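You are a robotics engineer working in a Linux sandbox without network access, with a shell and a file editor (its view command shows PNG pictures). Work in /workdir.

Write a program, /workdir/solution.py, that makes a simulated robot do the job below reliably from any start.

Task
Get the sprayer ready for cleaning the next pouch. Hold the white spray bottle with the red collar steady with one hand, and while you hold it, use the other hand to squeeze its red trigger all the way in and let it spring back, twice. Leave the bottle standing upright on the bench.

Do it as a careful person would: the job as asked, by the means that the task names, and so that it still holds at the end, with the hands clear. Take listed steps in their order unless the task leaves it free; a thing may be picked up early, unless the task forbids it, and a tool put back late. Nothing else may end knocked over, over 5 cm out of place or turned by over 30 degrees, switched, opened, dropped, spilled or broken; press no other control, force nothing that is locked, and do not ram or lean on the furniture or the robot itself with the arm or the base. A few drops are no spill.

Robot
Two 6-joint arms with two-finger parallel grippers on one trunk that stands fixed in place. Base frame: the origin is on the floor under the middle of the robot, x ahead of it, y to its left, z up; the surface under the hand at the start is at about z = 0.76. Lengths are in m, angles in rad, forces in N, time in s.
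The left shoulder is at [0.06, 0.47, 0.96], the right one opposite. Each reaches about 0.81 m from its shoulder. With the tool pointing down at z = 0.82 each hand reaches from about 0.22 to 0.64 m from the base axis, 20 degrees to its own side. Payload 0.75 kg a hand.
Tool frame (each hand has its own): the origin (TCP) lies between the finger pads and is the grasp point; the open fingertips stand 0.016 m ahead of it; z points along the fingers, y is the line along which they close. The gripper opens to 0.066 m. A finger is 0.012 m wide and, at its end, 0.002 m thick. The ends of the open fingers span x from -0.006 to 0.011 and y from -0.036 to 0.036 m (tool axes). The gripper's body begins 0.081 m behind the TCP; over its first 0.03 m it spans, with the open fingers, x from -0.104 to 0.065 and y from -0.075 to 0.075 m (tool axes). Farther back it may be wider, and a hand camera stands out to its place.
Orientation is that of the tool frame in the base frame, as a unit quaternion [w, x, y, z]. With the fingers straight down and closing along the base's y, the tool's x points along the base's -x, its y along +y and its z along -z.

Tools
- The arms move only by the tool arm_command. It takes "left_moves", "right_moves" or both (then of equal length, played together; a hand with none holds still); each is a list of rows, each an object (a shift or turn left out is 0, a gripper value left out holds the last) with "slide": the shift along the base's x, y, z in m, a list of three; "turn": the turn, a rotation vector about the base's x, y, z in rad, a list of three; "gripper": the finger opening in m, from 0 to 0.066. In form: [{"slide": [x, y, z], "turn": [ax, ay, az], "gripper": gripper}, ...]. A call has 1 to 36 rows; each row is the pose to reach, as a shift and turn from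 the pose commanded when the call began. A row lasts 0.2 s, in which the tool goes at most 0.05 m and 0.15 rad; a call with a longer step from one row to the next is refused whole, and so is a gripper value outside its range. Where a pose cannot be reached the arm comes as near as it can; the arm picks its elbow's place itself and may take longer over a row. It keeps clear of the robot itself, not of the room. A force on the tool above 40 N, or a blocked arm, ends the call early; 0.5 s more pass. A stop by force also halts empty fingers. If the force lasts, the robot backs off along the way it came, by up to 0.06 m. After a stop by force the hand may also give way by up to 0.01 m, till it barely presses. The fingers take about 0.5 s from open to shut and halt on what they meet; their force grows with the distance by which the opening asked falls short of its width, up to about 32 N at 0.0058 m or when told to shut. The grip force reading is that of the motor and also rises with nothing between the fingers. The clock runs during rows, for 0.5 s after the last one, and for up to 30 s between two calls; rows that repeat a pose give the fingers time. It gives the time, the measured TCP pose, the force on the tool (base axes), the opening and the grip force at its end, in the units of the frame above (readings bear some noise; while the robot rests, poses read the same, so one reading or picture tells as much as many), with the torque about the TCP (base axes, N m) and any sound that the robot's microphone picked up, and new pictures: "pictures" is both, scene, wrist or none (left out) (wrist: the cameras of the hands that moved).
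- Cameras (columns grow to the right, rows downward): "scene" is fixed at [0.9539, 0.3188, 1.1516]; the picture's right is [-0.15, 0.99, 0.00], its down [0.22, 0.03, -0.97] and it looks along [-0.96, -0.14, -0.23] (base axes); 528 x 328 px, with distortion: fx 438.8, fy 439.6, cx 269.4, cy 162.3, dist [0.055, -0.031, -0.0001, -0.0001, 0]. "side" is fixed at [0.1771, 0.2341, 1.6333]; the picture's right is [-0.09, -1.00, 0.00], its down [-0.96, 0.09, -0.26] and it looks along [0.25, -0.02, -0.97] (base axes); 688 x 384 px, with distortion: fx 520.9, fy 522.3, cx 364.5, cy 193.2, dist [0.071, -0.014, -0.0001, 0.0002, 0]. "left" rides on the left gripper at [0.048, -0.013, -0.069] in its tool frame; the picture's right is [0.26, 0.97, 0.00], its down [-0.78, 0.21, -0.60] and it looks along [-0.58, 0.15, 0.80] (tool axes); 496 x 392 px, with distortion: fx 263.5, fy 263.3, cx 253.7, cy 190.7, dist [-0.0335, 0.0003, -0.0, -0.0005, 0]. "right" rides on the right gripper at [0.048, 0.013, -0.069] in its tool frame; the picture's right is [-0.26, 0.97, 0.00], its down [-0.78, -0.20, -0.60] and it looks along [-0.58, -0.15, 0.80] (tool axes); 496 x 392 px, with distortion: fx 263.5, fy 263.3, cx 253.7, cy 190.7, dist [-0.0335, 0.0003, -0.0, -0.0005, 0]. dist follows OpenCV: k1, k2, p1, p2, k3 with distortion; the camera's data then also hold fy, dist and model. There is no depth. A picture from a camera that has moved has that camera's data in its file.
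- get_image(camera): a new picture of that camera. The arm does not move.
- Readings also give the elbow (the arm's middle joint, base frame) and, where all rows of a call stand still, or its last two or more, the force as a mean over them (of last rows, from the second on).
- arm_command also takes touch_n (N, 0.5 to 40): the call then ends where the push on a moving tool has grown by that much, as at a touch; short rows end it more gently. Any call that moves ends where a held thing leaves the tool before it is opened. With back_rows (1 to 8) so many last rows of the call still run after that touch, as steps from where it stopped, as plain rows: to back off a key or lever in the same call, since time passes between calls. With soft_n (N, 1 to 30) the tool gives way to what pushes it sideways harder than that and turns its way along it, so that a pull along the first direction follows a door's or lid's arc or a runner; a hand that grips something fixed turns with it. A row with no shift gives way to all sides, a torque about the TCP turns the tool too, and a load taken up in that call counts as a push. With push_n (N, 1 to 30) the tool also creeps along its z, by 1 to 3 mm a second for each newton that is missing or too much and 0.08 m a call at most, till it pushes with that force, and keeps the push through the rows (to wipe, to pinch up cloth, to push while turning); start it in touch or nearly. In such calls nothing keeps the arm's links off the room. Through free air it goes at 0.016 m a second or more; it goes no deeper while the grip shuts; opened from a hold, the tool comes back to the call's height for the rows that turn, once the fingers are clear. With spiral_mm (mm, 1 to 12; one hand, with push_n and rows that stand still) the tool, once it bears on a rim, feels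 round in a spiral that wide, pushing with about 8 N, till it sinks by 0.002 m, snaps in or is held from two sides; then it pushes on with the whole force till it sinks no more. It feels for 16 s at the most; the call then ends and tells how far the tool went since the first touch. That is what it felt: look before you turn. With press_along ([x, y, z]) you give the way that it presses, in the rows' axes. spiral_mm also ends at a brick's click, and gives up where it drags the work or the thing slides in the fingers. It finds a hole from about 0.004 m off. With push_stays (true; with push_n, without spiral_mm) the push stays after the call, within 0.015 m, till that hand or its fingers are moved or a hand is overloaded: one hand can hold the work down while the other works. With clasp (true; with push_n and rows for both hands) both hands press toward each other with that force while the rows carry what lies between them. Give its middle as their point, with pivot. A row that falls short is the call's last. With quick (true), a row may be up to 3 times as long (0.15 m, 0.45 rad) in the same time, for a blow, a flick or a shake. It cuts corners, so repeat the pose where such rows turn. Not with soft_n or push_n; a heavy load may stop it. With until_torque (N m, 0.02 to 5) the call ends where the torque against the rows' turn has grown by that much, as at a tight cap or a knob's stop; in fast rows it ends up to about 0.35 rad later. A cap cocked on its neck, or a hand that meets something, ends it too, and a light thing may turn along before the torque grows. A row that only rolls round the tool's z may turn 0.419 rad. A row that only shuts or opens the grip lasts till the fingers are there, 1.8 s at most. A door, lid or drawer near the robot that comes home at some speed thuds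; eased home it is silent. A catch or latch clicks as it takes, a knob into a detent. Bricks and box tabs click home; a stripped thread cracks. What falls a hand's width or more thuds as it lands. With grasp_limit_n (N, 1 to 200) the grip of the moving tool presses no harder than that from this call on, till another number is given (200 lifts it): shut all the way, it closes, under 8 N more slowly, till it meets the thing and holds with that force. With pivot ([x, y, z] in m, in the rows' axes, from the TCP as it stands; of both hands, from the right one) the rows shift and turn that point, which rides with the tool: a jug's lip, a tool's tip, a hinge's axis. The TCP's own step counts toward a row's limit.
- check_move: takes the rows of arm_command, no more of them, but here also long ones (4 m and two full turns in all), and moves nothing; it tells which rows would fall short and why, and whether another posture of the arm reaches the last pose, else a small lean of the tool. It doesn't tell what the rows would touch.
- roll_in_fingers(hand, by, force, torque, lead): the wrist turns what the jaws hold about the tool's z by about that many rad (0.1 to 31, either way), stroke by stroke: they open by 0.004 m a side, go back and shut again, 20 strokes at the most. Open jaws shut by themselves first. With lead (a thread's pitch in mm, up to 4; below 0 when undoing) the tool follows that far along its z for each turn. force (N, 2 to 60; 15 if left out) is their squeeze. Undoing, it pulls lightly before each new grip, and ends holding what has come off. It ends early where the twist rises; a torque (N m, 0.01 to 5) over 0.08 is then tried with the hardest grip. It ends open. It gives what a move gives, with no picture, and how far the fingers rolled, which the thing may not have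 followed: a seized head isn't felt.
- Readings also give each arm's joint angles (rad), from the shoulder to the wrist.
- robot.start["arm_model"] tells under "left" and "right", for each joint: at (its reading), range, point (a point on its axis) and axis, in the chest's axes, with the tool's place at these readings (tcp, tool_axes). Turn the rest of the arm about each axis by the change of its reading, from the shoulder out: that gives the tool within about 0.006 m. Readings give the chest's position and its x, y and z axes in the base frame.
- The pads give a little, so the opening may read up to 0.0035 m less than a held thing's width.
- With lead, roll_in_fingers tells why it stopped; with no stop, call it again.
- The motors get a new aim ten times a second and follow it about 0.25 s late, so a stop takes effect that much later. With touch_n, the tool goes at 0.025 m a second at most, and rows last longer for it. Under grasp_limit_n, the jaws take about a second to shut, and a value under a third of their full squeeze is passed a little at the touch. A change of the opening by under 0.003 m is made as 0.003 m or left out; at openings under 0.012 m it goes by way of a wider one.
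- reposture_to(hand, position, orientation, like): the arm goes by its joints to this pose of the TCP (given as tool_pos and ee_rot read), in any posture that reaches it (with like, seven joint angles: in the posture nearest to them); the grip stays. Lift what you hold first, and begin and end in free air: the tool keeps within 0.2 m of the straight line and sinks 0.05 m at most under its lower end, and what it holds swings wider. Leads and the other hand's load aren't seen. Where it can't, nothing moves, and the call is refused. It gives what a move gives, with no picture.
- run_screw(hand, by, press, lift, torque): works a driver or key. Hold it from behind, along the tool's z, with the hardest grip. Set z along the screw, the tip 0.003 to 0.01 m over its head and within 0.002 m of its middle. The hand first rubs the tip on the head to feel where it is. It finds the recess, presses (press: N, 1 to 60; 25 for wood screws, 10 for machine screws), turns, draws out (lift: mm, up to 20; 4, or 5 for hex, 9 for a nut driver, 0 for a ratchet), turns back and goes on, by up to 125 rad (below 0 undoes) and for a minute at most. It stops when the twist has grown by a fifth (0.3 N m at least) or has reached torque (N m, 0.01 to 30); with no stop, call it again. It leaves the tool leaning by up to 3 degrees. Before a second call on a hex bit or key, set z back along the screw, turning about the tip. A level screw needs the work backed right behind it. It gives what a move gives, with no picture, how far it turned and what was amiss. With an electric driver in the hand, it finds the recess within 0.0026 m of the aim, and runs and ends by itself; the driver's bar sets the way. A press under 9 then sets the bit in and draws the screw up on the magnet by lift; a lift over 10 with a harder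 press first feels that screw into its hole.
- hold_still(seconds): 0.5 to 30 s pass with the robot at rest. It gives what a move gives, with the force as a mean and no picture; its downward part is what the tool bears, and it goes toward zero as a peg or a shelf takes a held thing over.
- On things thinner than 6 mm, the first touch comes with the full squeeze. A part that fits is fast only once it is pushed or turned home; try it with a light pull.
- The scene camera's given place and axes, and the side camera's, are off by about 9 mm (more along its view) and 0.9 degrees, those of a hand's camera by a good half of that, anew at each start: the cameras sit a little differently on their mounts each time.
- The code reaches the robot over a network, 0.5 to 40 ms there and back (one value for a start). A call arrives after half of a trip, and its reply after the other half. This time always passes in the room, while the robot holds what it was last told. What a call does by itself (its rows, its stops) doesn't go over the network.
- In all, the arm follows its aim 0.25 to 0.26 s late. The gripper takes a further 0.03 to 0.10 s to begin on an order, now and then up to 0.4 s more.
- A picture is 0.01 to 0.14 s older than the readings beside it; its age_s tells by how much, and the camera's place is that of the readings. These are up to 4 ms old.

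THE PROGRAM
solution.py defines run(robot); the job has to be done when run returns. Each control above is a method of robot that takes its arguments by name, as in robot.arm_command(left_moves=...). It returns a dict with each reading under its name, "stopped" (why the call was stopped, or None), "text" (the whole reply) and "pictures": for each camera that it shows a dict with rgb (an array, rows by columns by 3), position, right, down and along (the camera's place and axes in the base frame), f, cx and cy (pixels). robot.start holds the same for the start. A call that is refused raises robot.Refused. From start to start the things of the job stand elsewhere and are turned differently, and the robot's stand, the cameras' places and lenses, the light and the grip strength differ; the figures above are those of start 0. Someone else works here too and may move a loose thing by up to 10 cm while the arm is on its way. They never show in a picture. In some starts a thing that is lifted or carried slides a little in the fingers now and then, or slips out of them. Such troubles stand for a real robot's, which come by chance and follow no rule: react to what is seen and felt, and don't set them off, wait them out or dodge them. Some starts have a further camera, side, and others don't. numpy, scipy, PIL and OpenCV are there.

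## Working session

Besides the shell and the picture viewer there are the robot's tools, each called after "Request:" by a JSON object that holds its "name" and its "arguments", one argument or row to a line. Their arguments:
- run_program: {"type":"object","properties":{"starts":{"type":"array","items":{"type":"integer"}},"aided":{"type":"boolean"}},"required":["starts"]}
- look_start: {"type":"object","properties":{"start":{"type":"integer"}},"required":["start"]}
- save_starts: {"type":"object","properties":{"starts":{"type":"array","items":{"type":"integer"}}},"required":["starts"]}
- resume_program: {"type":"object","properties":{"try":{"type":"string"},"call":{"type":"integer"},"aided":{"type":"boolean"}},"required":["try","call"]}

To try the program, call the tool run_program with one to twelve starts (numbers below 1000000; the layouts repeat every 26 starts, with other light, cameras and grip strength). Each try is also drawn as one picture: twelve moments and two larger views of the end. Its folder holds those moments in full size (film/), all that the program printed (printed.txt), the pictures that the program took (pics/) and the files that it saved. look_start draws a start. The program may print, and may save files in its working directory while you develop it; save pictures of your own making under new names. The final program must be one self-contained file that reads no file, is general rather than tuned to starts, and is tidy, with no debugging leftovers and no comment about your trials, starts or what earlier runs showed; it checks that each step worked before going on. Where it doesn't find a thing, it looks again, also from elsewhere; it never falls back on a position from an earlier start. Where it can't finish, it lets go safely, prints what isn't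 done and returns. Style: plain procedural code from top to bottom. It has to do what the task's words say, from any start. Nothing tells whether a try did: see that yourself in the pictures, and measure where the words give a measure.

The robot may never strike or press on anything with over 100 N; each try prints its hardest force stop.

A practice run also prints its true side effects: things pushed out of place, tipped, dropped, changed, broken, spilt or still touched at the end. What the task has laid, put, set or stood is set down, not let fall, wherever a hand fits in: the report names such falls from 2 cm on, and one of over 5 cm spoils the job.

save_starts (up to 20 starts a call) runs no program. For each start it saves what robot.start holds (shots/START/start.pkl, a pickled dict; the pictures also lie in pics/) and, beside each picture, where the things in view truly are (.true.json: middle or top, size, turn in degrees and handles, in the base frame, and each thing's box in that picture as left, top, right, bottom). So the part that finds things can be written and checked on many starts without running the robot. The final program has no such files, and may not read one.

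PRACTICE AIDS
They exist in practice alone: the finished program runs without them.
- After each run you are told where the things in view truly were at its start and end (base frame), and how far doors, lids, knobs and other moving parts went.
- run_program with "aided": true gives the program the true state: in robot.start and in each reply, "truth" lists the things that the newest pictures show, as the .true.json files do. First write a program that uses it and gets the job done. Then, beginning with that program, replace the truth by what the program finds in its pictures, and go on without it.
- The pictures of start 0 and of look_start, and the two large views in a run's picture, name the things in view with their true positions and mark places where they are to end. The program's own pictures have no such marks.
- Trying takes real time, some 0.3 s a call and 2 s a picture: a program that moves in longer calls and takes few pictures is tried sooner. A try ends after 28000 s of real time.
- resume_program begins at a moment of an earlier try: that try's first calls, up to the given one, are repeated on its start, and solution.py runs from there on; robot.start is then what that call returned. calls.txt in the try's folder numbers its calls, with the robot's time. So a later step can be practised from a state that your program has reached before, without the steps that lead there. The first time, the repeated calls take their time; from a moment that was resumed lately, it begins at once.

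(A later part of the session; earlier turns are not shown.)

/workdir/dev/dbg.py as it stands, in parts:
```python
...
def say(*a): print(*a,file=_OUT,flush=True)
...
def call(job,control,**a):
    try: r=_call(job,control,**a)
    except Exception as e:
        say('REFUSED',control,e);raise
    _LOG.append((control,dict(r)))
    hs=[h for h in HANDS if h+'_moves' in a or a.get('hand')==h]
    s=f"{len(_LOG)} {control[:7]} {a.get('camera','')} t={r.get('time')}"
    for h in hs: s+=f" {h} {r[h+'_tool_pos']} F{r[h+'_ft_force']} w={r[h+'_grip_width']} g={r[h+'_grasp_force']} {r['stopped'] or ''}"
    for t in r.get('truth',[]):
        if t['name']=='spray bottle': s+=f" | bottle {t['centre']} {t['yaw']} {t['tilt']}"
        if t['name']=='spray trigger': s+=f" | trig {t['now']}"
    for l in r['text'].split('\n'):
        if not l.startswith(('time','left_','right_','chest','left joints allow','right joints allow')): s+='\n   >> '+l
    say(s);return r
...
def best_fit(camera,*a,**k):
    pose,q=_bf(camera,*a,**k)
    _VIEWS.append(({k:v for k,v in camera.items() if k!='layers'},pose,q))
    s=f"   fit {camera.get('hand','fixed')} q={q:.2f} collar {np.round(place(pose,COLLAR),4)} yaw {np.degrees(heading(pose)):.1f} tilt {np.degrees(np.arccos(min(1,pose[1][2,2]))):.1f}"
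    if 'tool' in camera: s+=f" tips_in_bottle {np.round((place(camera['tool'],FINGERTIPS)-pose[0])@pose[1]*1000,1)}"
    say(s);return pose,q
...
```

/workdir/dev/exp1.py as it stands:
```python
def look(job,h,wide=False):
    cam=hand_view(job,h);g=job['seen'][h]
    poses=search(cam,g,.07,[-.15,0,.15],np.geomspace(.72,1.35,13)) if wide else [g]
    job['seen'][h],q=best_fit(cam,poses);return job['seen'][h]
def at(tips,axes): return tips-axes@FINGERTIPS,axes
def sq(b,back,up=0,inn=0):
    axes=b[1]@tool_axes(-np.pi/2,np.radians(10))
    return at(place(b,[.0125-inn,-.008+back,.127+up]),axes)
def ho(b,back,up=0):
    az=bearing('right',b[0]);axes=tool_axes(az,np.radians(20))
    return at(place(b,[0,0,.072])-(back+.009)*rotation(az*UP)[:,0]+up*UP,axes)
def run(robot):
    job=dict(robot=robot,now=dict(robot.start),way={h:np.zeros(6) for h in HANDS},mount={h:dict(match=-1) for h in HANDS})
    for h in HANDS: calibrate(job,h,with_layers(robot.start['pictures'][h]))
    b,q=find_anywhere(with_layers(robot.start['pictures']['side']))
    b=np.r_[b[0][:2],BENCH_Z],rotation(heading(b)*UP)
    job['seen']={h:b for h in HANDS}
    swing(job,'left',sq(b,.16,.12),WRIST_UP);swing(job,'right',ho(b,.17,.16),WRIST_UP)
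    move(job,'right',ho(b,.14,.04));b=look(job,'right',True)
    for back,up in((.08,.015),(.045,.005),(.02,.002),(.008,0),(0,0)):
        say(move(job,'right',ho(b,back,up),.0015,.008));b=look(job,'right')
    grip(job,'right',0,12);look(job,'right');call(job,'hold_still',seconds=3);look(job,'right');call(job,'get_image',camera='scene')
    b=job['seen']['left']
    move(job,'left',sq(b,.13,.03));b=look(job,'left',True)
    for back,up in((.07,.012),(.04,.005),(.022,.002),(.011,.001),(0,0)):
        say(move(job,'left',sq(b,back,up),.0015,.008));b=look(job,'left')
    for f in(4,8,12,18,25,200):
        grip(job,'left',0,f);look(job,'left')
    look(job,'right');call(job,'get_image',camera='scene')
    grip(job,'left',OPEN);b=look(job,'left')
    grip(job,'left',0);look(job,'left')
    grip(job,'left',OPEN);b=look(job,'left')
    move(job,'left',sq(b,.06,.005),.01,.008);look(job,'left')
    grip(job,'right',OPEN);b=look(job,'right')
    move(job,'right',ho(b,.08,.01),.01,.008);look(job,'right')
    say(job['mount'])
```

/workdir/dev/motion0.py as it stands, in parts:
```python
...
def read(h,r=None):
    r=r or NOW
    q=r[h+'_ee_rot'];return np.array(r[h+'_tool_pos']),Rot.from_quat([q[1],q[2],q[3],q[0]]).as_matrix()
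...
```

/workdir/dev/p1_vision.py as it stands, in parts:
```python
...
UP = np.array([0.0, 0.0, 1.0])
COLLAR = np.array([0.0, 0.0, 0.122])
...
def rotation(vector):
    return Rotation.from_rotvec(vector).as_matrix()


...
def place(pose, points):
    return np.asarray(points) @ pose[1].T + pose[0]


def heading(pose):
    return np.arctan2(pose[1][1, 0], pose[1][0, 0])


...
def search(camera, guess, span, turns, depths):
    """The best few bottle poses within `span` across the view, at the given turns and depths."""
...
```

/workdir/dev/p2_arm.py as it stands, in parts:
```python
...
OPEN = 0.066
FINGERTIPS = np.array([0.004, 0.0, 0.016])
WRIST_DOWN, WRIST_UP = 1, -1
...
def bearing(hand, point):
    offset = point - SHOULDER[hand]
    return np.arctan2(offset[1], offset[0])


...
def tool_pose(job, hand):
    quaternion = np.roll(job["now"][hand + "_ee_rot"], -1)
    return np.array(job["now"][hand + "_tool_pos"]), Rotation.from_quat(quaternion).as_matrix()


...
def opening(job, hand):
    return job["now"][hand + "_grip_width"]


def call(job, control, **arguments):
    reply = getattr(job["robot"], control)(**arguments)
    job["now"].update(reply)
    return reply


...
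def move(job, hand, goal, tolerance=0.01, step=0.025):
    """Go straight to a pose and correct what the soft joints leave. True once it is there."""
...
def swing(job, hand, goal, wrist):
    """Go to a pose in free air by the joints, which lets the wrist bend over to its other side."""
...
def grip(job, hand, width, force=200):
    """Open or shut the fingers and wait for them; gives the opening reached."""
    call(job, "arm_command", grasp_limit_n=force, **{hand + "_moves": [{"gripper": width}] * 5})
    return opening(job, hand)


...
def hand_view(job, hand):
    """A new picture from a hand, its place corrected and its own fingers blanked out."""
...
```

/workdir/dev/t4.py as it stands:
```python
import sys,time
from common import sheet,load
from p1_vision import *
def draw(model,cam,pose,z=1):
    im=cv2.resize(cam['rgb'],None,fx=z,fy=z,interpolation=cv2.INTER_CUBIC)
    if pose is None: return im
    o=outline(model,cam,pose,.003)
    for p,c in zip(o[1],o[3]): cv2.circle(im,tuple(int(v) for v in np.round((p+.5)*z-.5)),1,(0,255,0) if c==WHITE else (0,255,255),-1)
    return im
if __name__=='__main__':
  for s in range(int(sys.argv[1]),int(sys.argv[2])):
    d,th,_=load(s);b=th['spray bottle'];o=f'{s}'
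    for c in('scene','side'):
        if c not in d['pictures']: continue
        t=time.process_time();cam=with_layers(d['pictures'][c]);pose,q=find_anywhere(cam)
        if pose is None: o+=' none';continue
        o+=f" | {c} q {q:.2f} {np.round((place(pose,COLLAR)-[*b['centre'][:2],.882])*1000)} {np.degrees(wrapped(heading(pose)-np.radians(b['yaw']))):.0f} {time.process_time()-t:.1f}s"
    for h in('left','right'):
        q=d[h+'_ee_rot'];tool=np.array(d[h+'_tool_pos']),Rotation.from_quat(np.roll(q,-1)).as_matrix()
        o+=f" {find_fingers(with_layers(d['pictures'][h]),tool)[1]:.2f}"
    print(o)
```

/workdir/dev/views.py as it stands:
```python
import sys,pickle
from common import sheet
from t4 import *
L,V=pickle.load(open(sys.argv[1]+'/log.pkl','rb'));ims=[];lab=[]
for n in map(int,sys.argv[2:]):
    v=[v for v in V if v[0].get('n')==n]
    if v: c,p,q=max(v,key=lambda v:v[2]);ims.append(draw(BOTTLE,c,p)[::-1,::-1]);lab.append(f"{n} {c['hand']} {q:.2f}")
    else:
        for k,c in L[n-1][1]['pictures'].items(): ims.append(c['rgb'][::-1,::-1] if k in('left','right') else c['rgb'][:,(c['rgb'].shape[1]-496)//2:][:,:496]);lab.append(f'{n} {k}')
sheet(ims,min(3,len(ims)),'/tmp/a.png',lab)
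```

```bash
cd /workdir; sed -i "s/('time','left_'/('taken','time','left_'/" dev/dbg.py; grep -v -e get_ima -e taken runs/006_start4/trace.txt | cut -c1-190 | sed -n '58,80p'; cd dev; python3 views.py ../runs/006_start4 4 20 35 47 48 49
```

```text
   fit left q=0.63 collar [0.393  0.0106 0.8904] yaw 34.0 tilt 2.4 tips_in_bottle [  8.9  -9.  126.9]
   fit right q=0.60 collar [0.3738 0.0238 0.8804] yaw 37.7 tilt 4.7 tips_in_bottle [-9.6 -2.7 72.3]
50 arm_com  t=52.7 left [0.3987, 0.0224, 0.9006] F[-3.0, 3.9, 3.3] w=0.066 g=0.1  | bottle [0.395, 0.008, 0.823] 33.0 0 | trig -0.0
   fit left q=0.78 collar [0.3929 0.0108 0.8906] yaw 34.3 tilt 2.8 tips_in_bottle [ 11.1  -9.2 125.6]
52 arm_com  t=54.5 left [0.3983, 0.022, 0.9004] F[-1.1, 3.0, 3.6] w=0.0479 g=32.9  | bottle [0.396, 0.009, 0.823] 33.0 0 | trig 20.0
   >> heard: click
   fit left q=0.63 collar [0.3943 0.0121 0.8905] yaw 35.3 tilt 2.7 tips_in_bottle [  8.6  -9.8 125.5]
54 arm_com  t=56.3 left [0.3997, 0.0231, 0.9004] F[-2.6, 4.0, 4.8] w=0.066 g=0.4  | bottle [0.396, 0.009, 0.823] 34.0 0 | trig -0.0
   fit left q=0.81 collar [0.3941 0.0123 0.8905] yaw 34.6 tilt 2.7 tips_in_bottle [ 10.5  -9.8 125.4]
56 arm_com  t=58.9 left [0.3634, 0.0744, 0.904] F[8.1, -10.8, -11.7] w=0.066 g=0.1  | bottle [0.396, 0.011, 0.823] 36.0 0 | trig -0.0
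   fit left q=0.82 collar [0.3952 0.0143 0.8932] yaw 37.2 tilt 2.5 tips_in_bottle [ 10.2  51.5 129.1]
58 arm_com  t=60.7 right [0.3629, 0.0029, 0.8394] F[0.0, -0.8, 4.6] w=0.0657 g=0.0  | bottle [0.396, 0.011, 0.823] 36.0 0 | trig -0.0
   fit right q=0.71 collar [0.3744 0.0277 0.8807] yaw 41.8 tilt 4.9 tips_in_bottle [-13.2  -3.3  71.3]
60 arm_com  t=63.8 right [0.3222, -0.0612, 0.8507] F[6.9, 9.9, -9.9] w=0.0657 g=0.0  | bottle [0.396, 0.011, 0.823] 36.0 0 | trig -0.0
   fit right q=0.60 collar [0.3726 0.0349 0.8824] yaw 40.3 tilt 5.2 tips_in_bottle [-89.1 -33.9  82. ]
{'left': {'position': array([ 0.0494903 , -0.01063702, -0.06388741]), 'axes': array([[ 2.54722960e-01,  9.66964347e-01, -8.69337839e-04],
       [-7.76709756e-01,  2.03987608e-01, -5.95837487e-01],
       [-5.76010030e-01,  1.52403749e-01,  8.03119015e-01]]), 'match': np.float64(0.920632081703075)}, 'right': {'position': array([ 0.04555147,  0.01350702, -0.06537187]), 'axes': array([[-
       [-0.77562295, -0.20921662, -0.59565572],
       [-0.57619375, -0.15080786,  0.80322434]]), 'match': np.float64(0.9510430626780073)}}
```

View /tmp/a.png

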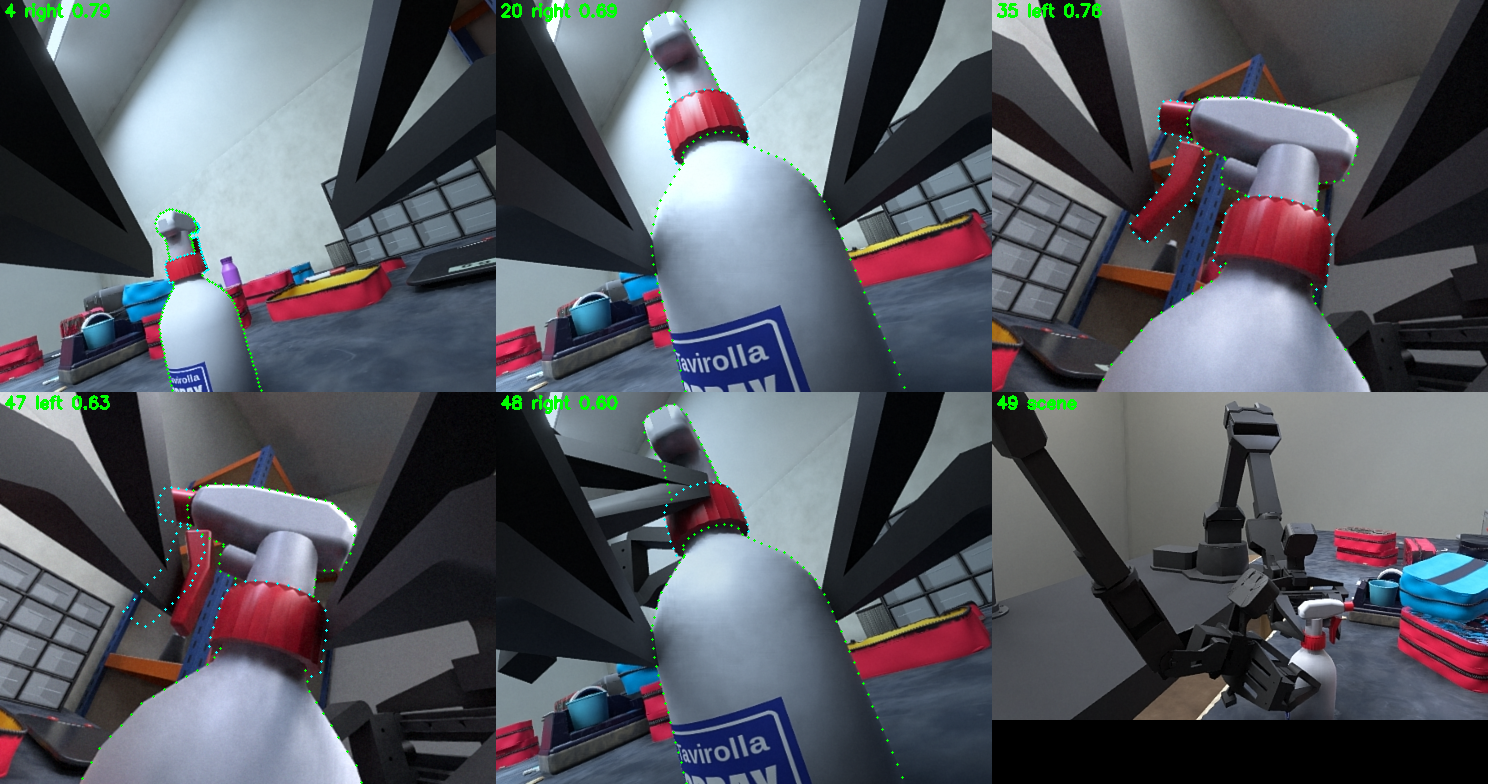

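```bash
cd /workdir/dev; python3 - <<'E'
s=open('exp1.py').read()
s=s[:s.index("    swing(job,'left'")]+'''    swing(job,'left',sq(b,.16,.12),WRIST_UP);swing(job,'right',ho(b,.17,.16),WRIST_UP)
    move(job,'right',ho(b,.14,.04));b=look(job,'right',True)
    move(job,'right',ho(b,.06,.03));b=look(job,'right')
    for up in(.024,.016,.008,0,-.015):
        for back in(.02,.005,-.003,-.010,-.018):
            move(job,'right',ho(b,back,up),.001,.006);b=look(job,'right')
            if back<0:
                w=grip(job,'right',0,8);b=look(job,'right');t=tool_pose(job,'right');say('PROBE',up,back,w,job['now']['right_grasp_force'],'axis in tool',np.round(((place(b,[0,0,.072+up])-t[0])@t[1]-FINGERTIPS)*1000,1),[(x['centre'],x['tilt']) for x in job['now']['truth'] if x['name']=='spray bottle']);grip(job,'right',OPEN)
    move(job,'right',ho(b,.08,.01),.01,.008)
'''
open('exp2.py','w').write(s)
E
cat p1_vision.py p2_arm.py exp2.py dbg.py > ../solution.py
```

```text
(no output)
```

Request:
{"name": "run_program", "arguments": {
  "starts": [4],
  "aided": true
}}

```text
start 4: the program ran to its end; ended at 232 s after 155 calls; force stops 0; side effects: none; picture: runs/007_start4/film.png
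truly, at the start (base frame, m): spray bottle middle [0.391, 0.006, 0.823], turned 31.0 degrees; spray trigger middle [0.423, 0.025, 0.895], turned to -0.0 degrees (shut 0.0, open 20.0); spray head middle [0.404, 0.014, 0.912], turned 31.0 degrees; teal plastic cup middle [0.458, 0.462, 0.831], turned -90.0 degrees; slim red pouch middle [0.607, 0.308, 0.818]; wooden toggle middle [0.371, 0.457, 0.762], turned -152.0 degrees; deep teal pouch middle [0.598, 0.432, 0.87]; slim red pouch middle [0.607, 0.308, 0.779]; tape roll on its spool middle [0.474, 0.519, 0.842], turned 94.0 degrees
truly, at the end (base frame, m): spray bottle middle [0.47, 0.095, 0.823], turned 29.0 degrees; spray trigger middle [0.503, 0.113, 0.895], turned to -0.0 degrees (shut 0.0, open 20.0); spray head middle [0.483, 0.102, 0.912], turned 29.0 degrees; slim red pouch middle [0.607, 0.308, 0.818]; kitchen scale tare button middle [0.684, -0.225, 0.779], slid to -0.0 (shut 0.0, open 0.002); teal plastic cup middle [0.458, 0.462, 0.831], turned -90.0 degrees; wooden toggle middle [0.371, 0.457, 0.762], turned -152.0 degrees; slim red pouch middle [0.607, 0.308, 0.779]; yellow-lined red pouch middle [0.773, 0.062, 0.772]; deep teal pouch middle [0.598, 0.432, 0.87]; kitchen scale middle [0.77, -0.17, 0.769], turned -90.0 degrees; tape roll on its spool middle [0.474, 0.519, 0.842], turned 94.0 degrees; tape dispenser middle [0.48, 0.492, 0.805], turned -90.0 degrees
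truly, parts that move: spray trigger turns from 0 (shut) to 20 (open) degrees: -0 at the start, -0 to -0 on the way, -0 at the end; kitchen scale tare button slides from 0 (shut) to 2 (open) mm: -0 at the start, -0 to -0 on the way, -0 at the end
```

```bash
cd /workdir; grep PROBE runs/007_start4/trace.txt; grep -e '>>' -e REFUSED runs/007_start4/trace.txt | sort | uniq -c
```

```text
PROBE 0.024 -0.003 0.0 25.9 axis in tool [2.  1.5 5.7] [([0.404, 0.021, 0.823], 0)]
PROBE 0.024 -0.01 0.0 17.0 axis in tool [-7.9 -1.1  8.8] [([0.408, 0.029, 0.823], 0)]
PROBE 0.024 -0.018 0.0 26.0 axis in tool [-0.9 -2.8 -2.4] [([0.419, 0.045, 0.823], 0)]
PROBE 0.016 -0.003 0.0003 0.0 axis in tool [2.2 5.2 7.4] [([0.419, 0.045, 0.823], 0)]
PROBE 0.016 -0.01 0.0003 0.1 axis in tool [-5.   4.1  7.8] [([0.421, 0.044, 0.823], 0)]
PROBE 0.016 -0.018 0.0 12.7 axis in tool [-3.7  5.8 -2.9] [([0.434, 0.055, 0.823], 0)]
PROBE 0.008 -0.003 0.0 0.2 axis in tool [-4.6  1.4 10.7] [([0.434, 0.055, 0.823], 0)]
PROBE 0.008 -0.01 0.0 25.6 axis in tool [-3.5  1.2  1.8] [([0.445, 0.061, 0.823], 0)]
PROBE 0.008 -0.018 0.0 18.9 axis in tool [-23.7   1.6  -2.1] [([0.452, 0.069, 0.823], 0)]
PROBE 0 -0.003 0.0 0.1 axis in tool [-7.9  0.9 12.9] [([0.452, 0.069, 0.823], 0)]
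PROBE 0 -0.01 0.0 17.1 axis in tool [-10.8   1.1   8.6] [([0.455, 0.073, 0.823], 0)]
PROBE 0 -0.018 0.0353 5.5 axis in tool [10.   0.6 -7.8] [([0.453, 0.076, 0.823], 0)]
PROBE -0.015 -0.003 0.0 6.6 axis in tool [-21.8  -0.8   6.1] [([0.461, 0.083, 0.823], 0)]
PROBE -0.015 -0.01 0.0 25.7 axis in tool [12.7 -1.1  2.1] [([0.462, 0.085, 0.823], 0)]
PROBE -0.015 -0.018 0.0 12.7 axis in tool [ -2.9   1.7 -12.1] [([0.47, 0.095, 0.823], 0)]
```

```bash
cd /workdir; grep -v -e get_ima runs/007_start4/trace.txt | cut -c1-190 | sed -n '8,36p'
```

```text
7 arm_com  t=13.7 right [0.3476, -0.0131, 0.8644] F[-8.0, -10.3, 3.3] w=0.066 g=0.1  | bottle [0.391, 0.006, 0.823] 31.0 0 | trig -0.0
8 arm_com  t=14.8 right [0.349, -0.0134, 0.8635] F[-5.9, -9.6, 6.7] w=0.066 g=0.0  | bottle [0.391, 0.006, 0.823] 31.0 0 | trig -0.0
9 arm_com  t=15.9 right [0.349, -0.0123, 0.8662] F[0.4, -0.6, -10.1] w=0.066 g=0.1  | bottle [0.391, 0.006, 0.823] 31.0 0 | trig -0.0
10 arm_com  t=17.1 right [0.3494, -0.0118, 0.867] F[1.5, 0.0, -6.8] w=0.066 g=0.0  | bottle [0.391, 0.006, 0.823] 31.0 0 | trig -0.0
   fit right q=0.79 collar [0.3719 0.0229 0.8813] yaw 36.1 tilt 4.6 tips_in_bottle [-26.3  -8.1  98.4]
12 arm_com  t=18.7 right [0.357, -0.0019, 0.8627] F[-8.6, -11.1, 5.6] w=0.066 g=0.2  | bottle [0.391, 0.006, 0.823] 31.0 0 | trig -0.0
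13 arm_com  t=19.8 right [0.3607, -0.0039, 0.8645] F[-1.8, -2.1, -9.9] w=0.066 g=0.0  | bottle [0.391, 0.006, 0.823] 31.0 0 | trig -0.0
14 arm_com  t=21.0 right [0.3597, -0.0026, 0.8651] F[-4.8, -9.7, 7.3] w=0.066 g=0.1  | bottle [0.391, 0.006, 0.823] 31.0 0 | trig -0.0
   fit right q=0.77 collar [0.3723 0.0217 0.8809] yaw 36.3 tilt 4.8 tips_in_bottle [-12.5  -5.5  96.8]
16 arm_com  t=22.4 right [0.3641, 0.0034, 0.8634] F[-8.1, -10.4, 4.9] w=0.066 g=0.0  | bottle [0.391, 0.006, 0.823] 31.0 0 | trig -0.0
17 arm_com  t=23.5 right [0.3668, 0.0028, 0.8632] F[-0.4, -1.1, -9.7] w=0.066 g=0.1  | bottle [0.391, 0.006, 0.823] 31.0 0 | trig -0.0
18 arm_com  t=24.6 right [0.3642, 0.0043, 0.8664] F[9.3, 11.5, -8.1] w=0.066 g=0.1  | bottle [0.391, 0.006, 0.823] 31.0 0 | trig -0.0
19 arm_com  t=25.8 right [0.3641, 0.0027, 0.8637] F[1.4, 4.7, 5.4] w=0.066 g=0.1  | bottle [0.391, 0.006, 0.823] 31.0 0 | trig -0.0
   fit right q=0.81 collar [0.3727 0.0214 0.8809] yaw 36.3 tilt 4.8 tips_in_bottle [-6.  -3.1 95.4]
21 arm_com  t=31.4 right [0.3648, 0.0015, 0.8625] F[0.2, -0.9, 4.4] w=0.0 g=25.9  | bottle [0.404, 0.021, 0.823] 27.0 0 | trig -0.0
   fit right q=0.09 collar [0.3717 0.0189 0.8754] yaw 36.3 tilt 5.0 tips_in_bottle [-3.7 -3.4 99.6]
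PROBE 0.024 -0.003 0.0 25.9 axis in tool [2.  1.5 5.7] [([0.404, 0.021, 0.823], 0)]
23 arm_com  t=33.4 right [0.3644, 0.0014, 0.8618] F[0.3, 2.7, 4.2] w=0.0657 g=0.1  | bottle [0.404, 0.021, 0.823] 27.0 0 | trig -0.0
24 arm_com  t=34.8 right [0.3692, 0.0065, 0.8599] F[-7.7, -12.4, 4.5] w=0.0657 g=0.1  | bottle [0.404, 0.021, 0.823] 27.0 0 | trig -0.0
25 arm_com  t=35.9 right [0.3681, 0.0068, 0.8595] F[1.9, 4.9, 3.9] w=0.0657 g=0.0  | bottle [0.404, 0.021, 0.823] 27.0 0 | trig -0.0
26 arm_com  t=37.0 right [0.3695, 0.0042, 0.8573] F[3.1, 3.0, 2.7] w=0.0657 g=0.0  | bottle [0.404, 0.021, 0.823] 27.0 0 | trig -0.0
27 arm_com  t=38.2 right [0.3672, 0.0063, 0.8575] F[-6.3, -10.3, 5.5] w=0.0657 g=0.0  | bottle [0.404, 0.021, 0.823] 27.0 0 | trig -0.0
   fit right q=0.24 collar [0.3773 0.0257 0.8794] yaw 41.7 tilt 6.6 tips_in_bottle [-8.6 -0.9 90.8]
29 arm_com  t=44.0 right [0.3671, 0.0079, 0.8585] F[-4.6, -4.8, 5.4] w=0.0 g=17.0  | bottle [0.408, 0.029, 0.823] 25.0 0 | trig -0.0
   fit right q=0.26 collar [0.379  0.0294 0.8795] yaw 40.0 tilt 6.0 tips_in_bottle [-11.   -1.8  91.8]
PROBE 0.024 -0.01 0.0 17.0 axis in tool [-7.9 -1.1  8.8] [([0.408, 0.029, 0.823], 0)]
31 arm_com  t=46.0 right [0.3685, 0.0072, 0.8586] F[-3.4, -4.0, 3.3] w=0.0657 g=0.1  | bottle [0.408, 0.029, 0.823] 25.0 0 | trig -0.0
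32 arm_com  t=47.7 right [0.3799, 0.0215, 0.8632] F[-8.0, -11.8, 5.8] w=0.0657 g=0.0  | bottle [0.408, 0.029, 0.823] 25.0 0 | trig -0.0
33 arm_com  t=48.9 right [0.381, 0.0237, 0.8633] F[-7.1, -13.0, 4.4] w=0.0657 g=0.1  | bottle [0.408, 0.029, 0.823] 25.0 0 | trig -0.0
```

```bash
cd /workdir/dev; python3 - <<'E'
s=open('exp1.py').read()
s=s.replace("job['seen'][h],q=best_fit(cam,poses);return","p,q=best_fit(cam,poses)\n    if q<.5: p,q=best_fit(cam,search(cam,g,.04,[-.15,0,.15],np.geomspace(.72,1.35,13)))\n    assert q>.45\n    job['seen'][h]=p;return")
s=s[:s.index("    swing(job,'left'")]+'''    swing(job,'left',sq(b,.16,.12),WRIST_UP);swing(job,'right',ho(b,.17,.16),WRIST_UP)
    move(job,'left',sq(b,.13,-.03))
    move(job,'right',ho(b,.14,.04));b=look(job,'right',True)
    move(job,'right',ho(b,.06,.02));b=look(job,'right')
    def rep(*a):
        t=tool_pose(job,'right');say('PROBE',*a,opening(job,'right'),job['now']['right_grasp_force'],'tips',np.round((place(t,FINGERTIPS)-b[0])@b[1]@rotation((bearing('right',b[0])-heading(b))*UP)*1000,1),np.round(place(b,COLLAR)*1000,1),[(x['centre'],x['tilt']) for x in job['now']['truth'] if x['name']=='spray bottle'])
    for up in(.012,.0,-.015):
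        for back in(.025,.008,-.002,-.008,-.014,-.019):
            move(job,'right',ho(b,back,up),.003,.004);b=look(job,'right');rep(up,back)
        for f in (10,20,200):
            grip(job,'right',0.05,f);b=look(job,'right');rep('shut',f)
        call(job,'hold_still',seconds=20);b=look(job,'right');rep('later');hand_view(job,'left')
        grip(job,'right',OPEN);b=look(job,'right');rep('open')
        move(job,'right',ho(b,.04,up),.01,.004);b=look(job,'right');rep('out')
'''
open('exp2.py','w').write(s)
E
cat p1_vision.py p2_arm.py exp2.py dbg.py > ../solution.py
```

```text
(no output)
```

Request:
{"name": "run_program", "arguments": {
  "starts": [4],
  "aided": true
}}

```text
start 4: the program ran to its end; ended at 139 s after 82 calls; force stops 0; side effects: none; picture: runs/008_start4/film.png
truly, at the start (base frame, m): spray bottle middle [0.391, 0.006, 0.823], turned 31.0 degrees; spray trigger middle [0.423, 0.025, 0.895], turned to -0.0 degrees (shut 0.0, open 20.0); spray head middle [0.404, 0.014, 0.912], turned 31.0 degrees; teal plastic cup middle [0.458, 0.462, 0.831], turned -90.0 degrees; slim red pouch middle [0.607, 0.308, 0.818]; wooden toggle middle [0.371, 0.457, 0.762], turned -152.0 degrees; deep teal pouch middle [0.598, 0.432, 0.87]; slim red pouch middle [0.607, 0.308, 0.779]; tape roll on its spool middle [0.474, 0.519, 0.842], turned 94.0 degrees
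truly, at the end (base frame, m): spray bottle middle [0.401, 0.023, 0.823], turned 47.0 degrees; spray trigger middle [0.426, 0.05, 0.895], turned to -0.0 degrees (shut 0.0, open 20.0); spray head middle [0.411, 0.034, 0.912], turned 47.0 degrees; slim red pouch middle [0.607, 0.308, 0.818]; slim red pouch middle [0.607, 0.308, 0.779]; wooden toggle middle [0.371, 0.457, 0.762], turned -152.0 degrees; teal plastic cup middle [0.458, 0.462, 0.831], turned -90.0 degrees; kitchen scale tare button middle [0.684, -0.225, 0.779], slid to -0.0 (shut 0.0, open 0.002); tape dispenser middle [0.48, 0.492, 0.805], turned -90.0 degrees; deep teal pouch middle [0.598, 0.432, 0.87]; yellow-lined red pouch middle [0.773, 0.062, 0.772]; tape roll on its spool middle [0.474, 0.519, 0.842], turned 94.0 degrees; kitchen scale middle [0.77, -0.17, 0.769], turned -90.0 degrees
truly, parts that move: spray trigger turns from 0 (shut) to 20 (open) degrees: -0 at the start, -0 to -0 on the way, -0 at the end; kitchen scale tare button slides from 0 (shut) to 2 (open) mm: -0 at the start, -0 to -0 on the way, -0 at the end
```

```bash
cd /workdir; grep PROBE runs/008_start4/trace.txt; grep -e '>>' -e REFUSED runs/008_start4/trace.txt | sort | uniq -c; grep 'get_ima left' runs/008_start4/trace.txt | cut -c1-20
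```

```text
PROBE 0.012 0.025 0.066 0.1 tips [-33.1   5.3  84.2] [369.8  23.7 881.4] [([0.391, 0.006, 0.823], 0)]
PROBE 0.012 0.008 0.066 0.0 tips [-16.2  -1.9  84.6] [371.   22.3 880.7] [([0.391, 0.006, 0.823], 0)]
PROBE 0.012 -0.002 0.066 0.1 tips [-6.8 -1.5 84. ] [371.4  22.  880.7] [([0.391, 0.006, 0.823], 0)]
PROBE 0.012 -0.008 0.066 0.1 tips [-2.1  0.7 83.8] [371.8  22.1 880.8] [([0.391, 0.006, 0.823], 0)]
PROBE 0.012 -0.014 0.066 0.2 tips [ 4.6 -0.4 84.3] [372.6  22.7 880.7] [([0.391, 0.007, 0.823], 0)]
PROBE 0.012 -0.019 0.066 0.1 tips [ 9.4  0.1 82.8] [373.5  22.8 881.5] [([0.391, 0.007, 0.823], 0)]
PROBE shut 10 0.0634 9.8 tips [ 9.4 -0.1 82.7] [373.8  23.5 881.7] [([0.392, 0.008, 0.823], 0)]
PROBE shut 20 0.0634 18.9 tips [ 9.4 -0.  82.8] [373.8  23.6 881.6] [([0.392, 0.008, 0.823], 0)]
PROBE shut 200 0.063 32.2 tips [ 9.4 -0.  82.8] [373.8  23.8 881.6] [([0.392, 0.008, 0.823], 0)]
PROBE later 0.063 32.6 tips [ 9.4 -0.  82.8] [374.9  24.7 881.5] [([0.393, 0.009, 0.823], 0)]
PROBE open 0.066 0.0 tips [ 9.4  0.4 81.9] [374.6  24.2 881.2] [([0.393, 0.008, 0.823], 0)]
PROBE out 0.066 0.1 tips [-49.   -6.5  85.6] [370.4  26.5 880.1] [([0.393, 0.008, 0.823], 0)]
PROBE 0.0 0.025 0.066 0.1 tips [-34.8   0.4  72.1] [370.3  26.7 880.8] [([0.393, 0.008, 0.823], 0)]
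PROBE 0.0 0.008 0.066 0.1 tips [-17.2   1.7  72.1] [371.4  25.5 880.4] [([0.393, 0.008, 0.823], 0)]
PROBE 0.0 -0.002 0.066 0.2 tips [-8.6  2.5 71.6] [372.3  25.9 880.6] [([0.393, 0.009, 0.823], 0)]
PROBE 0.0 -0.008 0.066 0.1 tips [-1.5  0.6 70.4] [372.8  26.4 880.7] [([0.393, 0.01, 0.823], 0)]
PROBE 0.0 -0.014 0.066 0.0 tips [ 5.   0.1 74.4] [373.4  26.4 880.5] [([0.393, 0.01, 0.823], 0)]
PROBE 0.0 -0.019 0.066 0.1 tips [ 9.6 -0.3 71.1] [374.1  26.5 880.5] [([0.394, 0.011, 0.823], 0)]
PROBE shut 10 0.065 9.8 tips [ 9.7  0.1 71. ] [374.9  26.5 880.7] [([0.394, 0.011, 0.823], 0)]
PROBE shut 20 0.065 19.2 tips [ 9.7  0.1 71.1] [375.6  26.3 880.7] [([0.395, 0.011, 0.823], 0)]
PROBE shut 200 0.0644 32.1 tips [ 9.8 -0.  70.9] [377.1  25.6 880.8] [([0.396, 0.01, 0.823], 0)]
PROBE later 0.0644 31.2 tips [ 9.9  0.  70.9] [377.2  26.7 880.8] [([0.397, 0.011, 0.823], 0)]
PROBE open 0.066 0.0 tips [10.   0.2 70.9] [376.5  26.7 880.7] [([0.396, 0.011, 0.823], 0)]
PROBE out 0.066 0.1 tips [-50.8  -5.8  71.9] [373.   29.7 880.7] [([0.396, 0.01, 0.823], 0)]
PROBE -0.015 0.025 0.066 0.1 tips [-33.5   0.4  59. ] [372.7  29.2 880.8] [([0.396, 0.01, 0.823], 0)]
PROBE -0.015 0.008 0.066 0.0 tips [-18.3   3.8  55. ] [373.6  28.8 880.5] [([0.396, 0.01, 0.823], 0)]
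PROBE -0.015 -0.002 0.066 0.0 tips [-6.8  0.5 56.6] [375.1  28.5 881.1] [([0.396, 0.011, 0.823], 0)]
PROBE -0.015 -0.008 0.066 0.1 tips [-4.2  1.5 57.1] [375.3  31.9 881.8] [([0.396, 0.014, 0.823], 0)]
PROBE -0.015 -0.014 0.066 0.1 tips [ 1.6  0.9 55.8] [375.7  35.2 882.4] [([0.396, 0.017, 0.823], 0)]
PROBE -0.015 -0.019 0.066 0.0 tips [ 3.4  0.7 56.2] [381.1  39.7 882.5] [([0.401, 0.022, 0.823], 0)]
PROBE shut 10 0.0657 9.6 tips [ 3.4  0.7 56.1] [380.8  40.3 882.6] [([0.401, 0.023, 0.823], 0)]
PROBE shut 20 0.0653 19.0 tips [ 3.3  0.7 56.3] [380.9  40.6 882.4] [([0.401, 0.023, 0.823], 0)]
PROBE shut 200 0.065 30.7 tips [ 2.8  0.8 56.5] [382.1  41.1 882.6] [([0.401, 0.023, 0.823], 1)]
PROBE later 0.0647 31.0 tips [ 2.7  0.8 56.5] [382.2  42.8 882.8] [([0.402, 0.025, 0.823], 1)]
PROBE open 0.066 0.0 tips [ 3.1  0.8 56.5] [381.2  42.8 882.6] [([0.401, 0.025, 0.823], 0)]
PROBE out 0.066 0.0 tips [-50.1  -1.3  58.7] [377.7  44.  882.4] [([0.401, 0.023, 0.823], 0)]
28 get_ima left t=No
53 get_ima left t=No
78 get_ima left t=No
```

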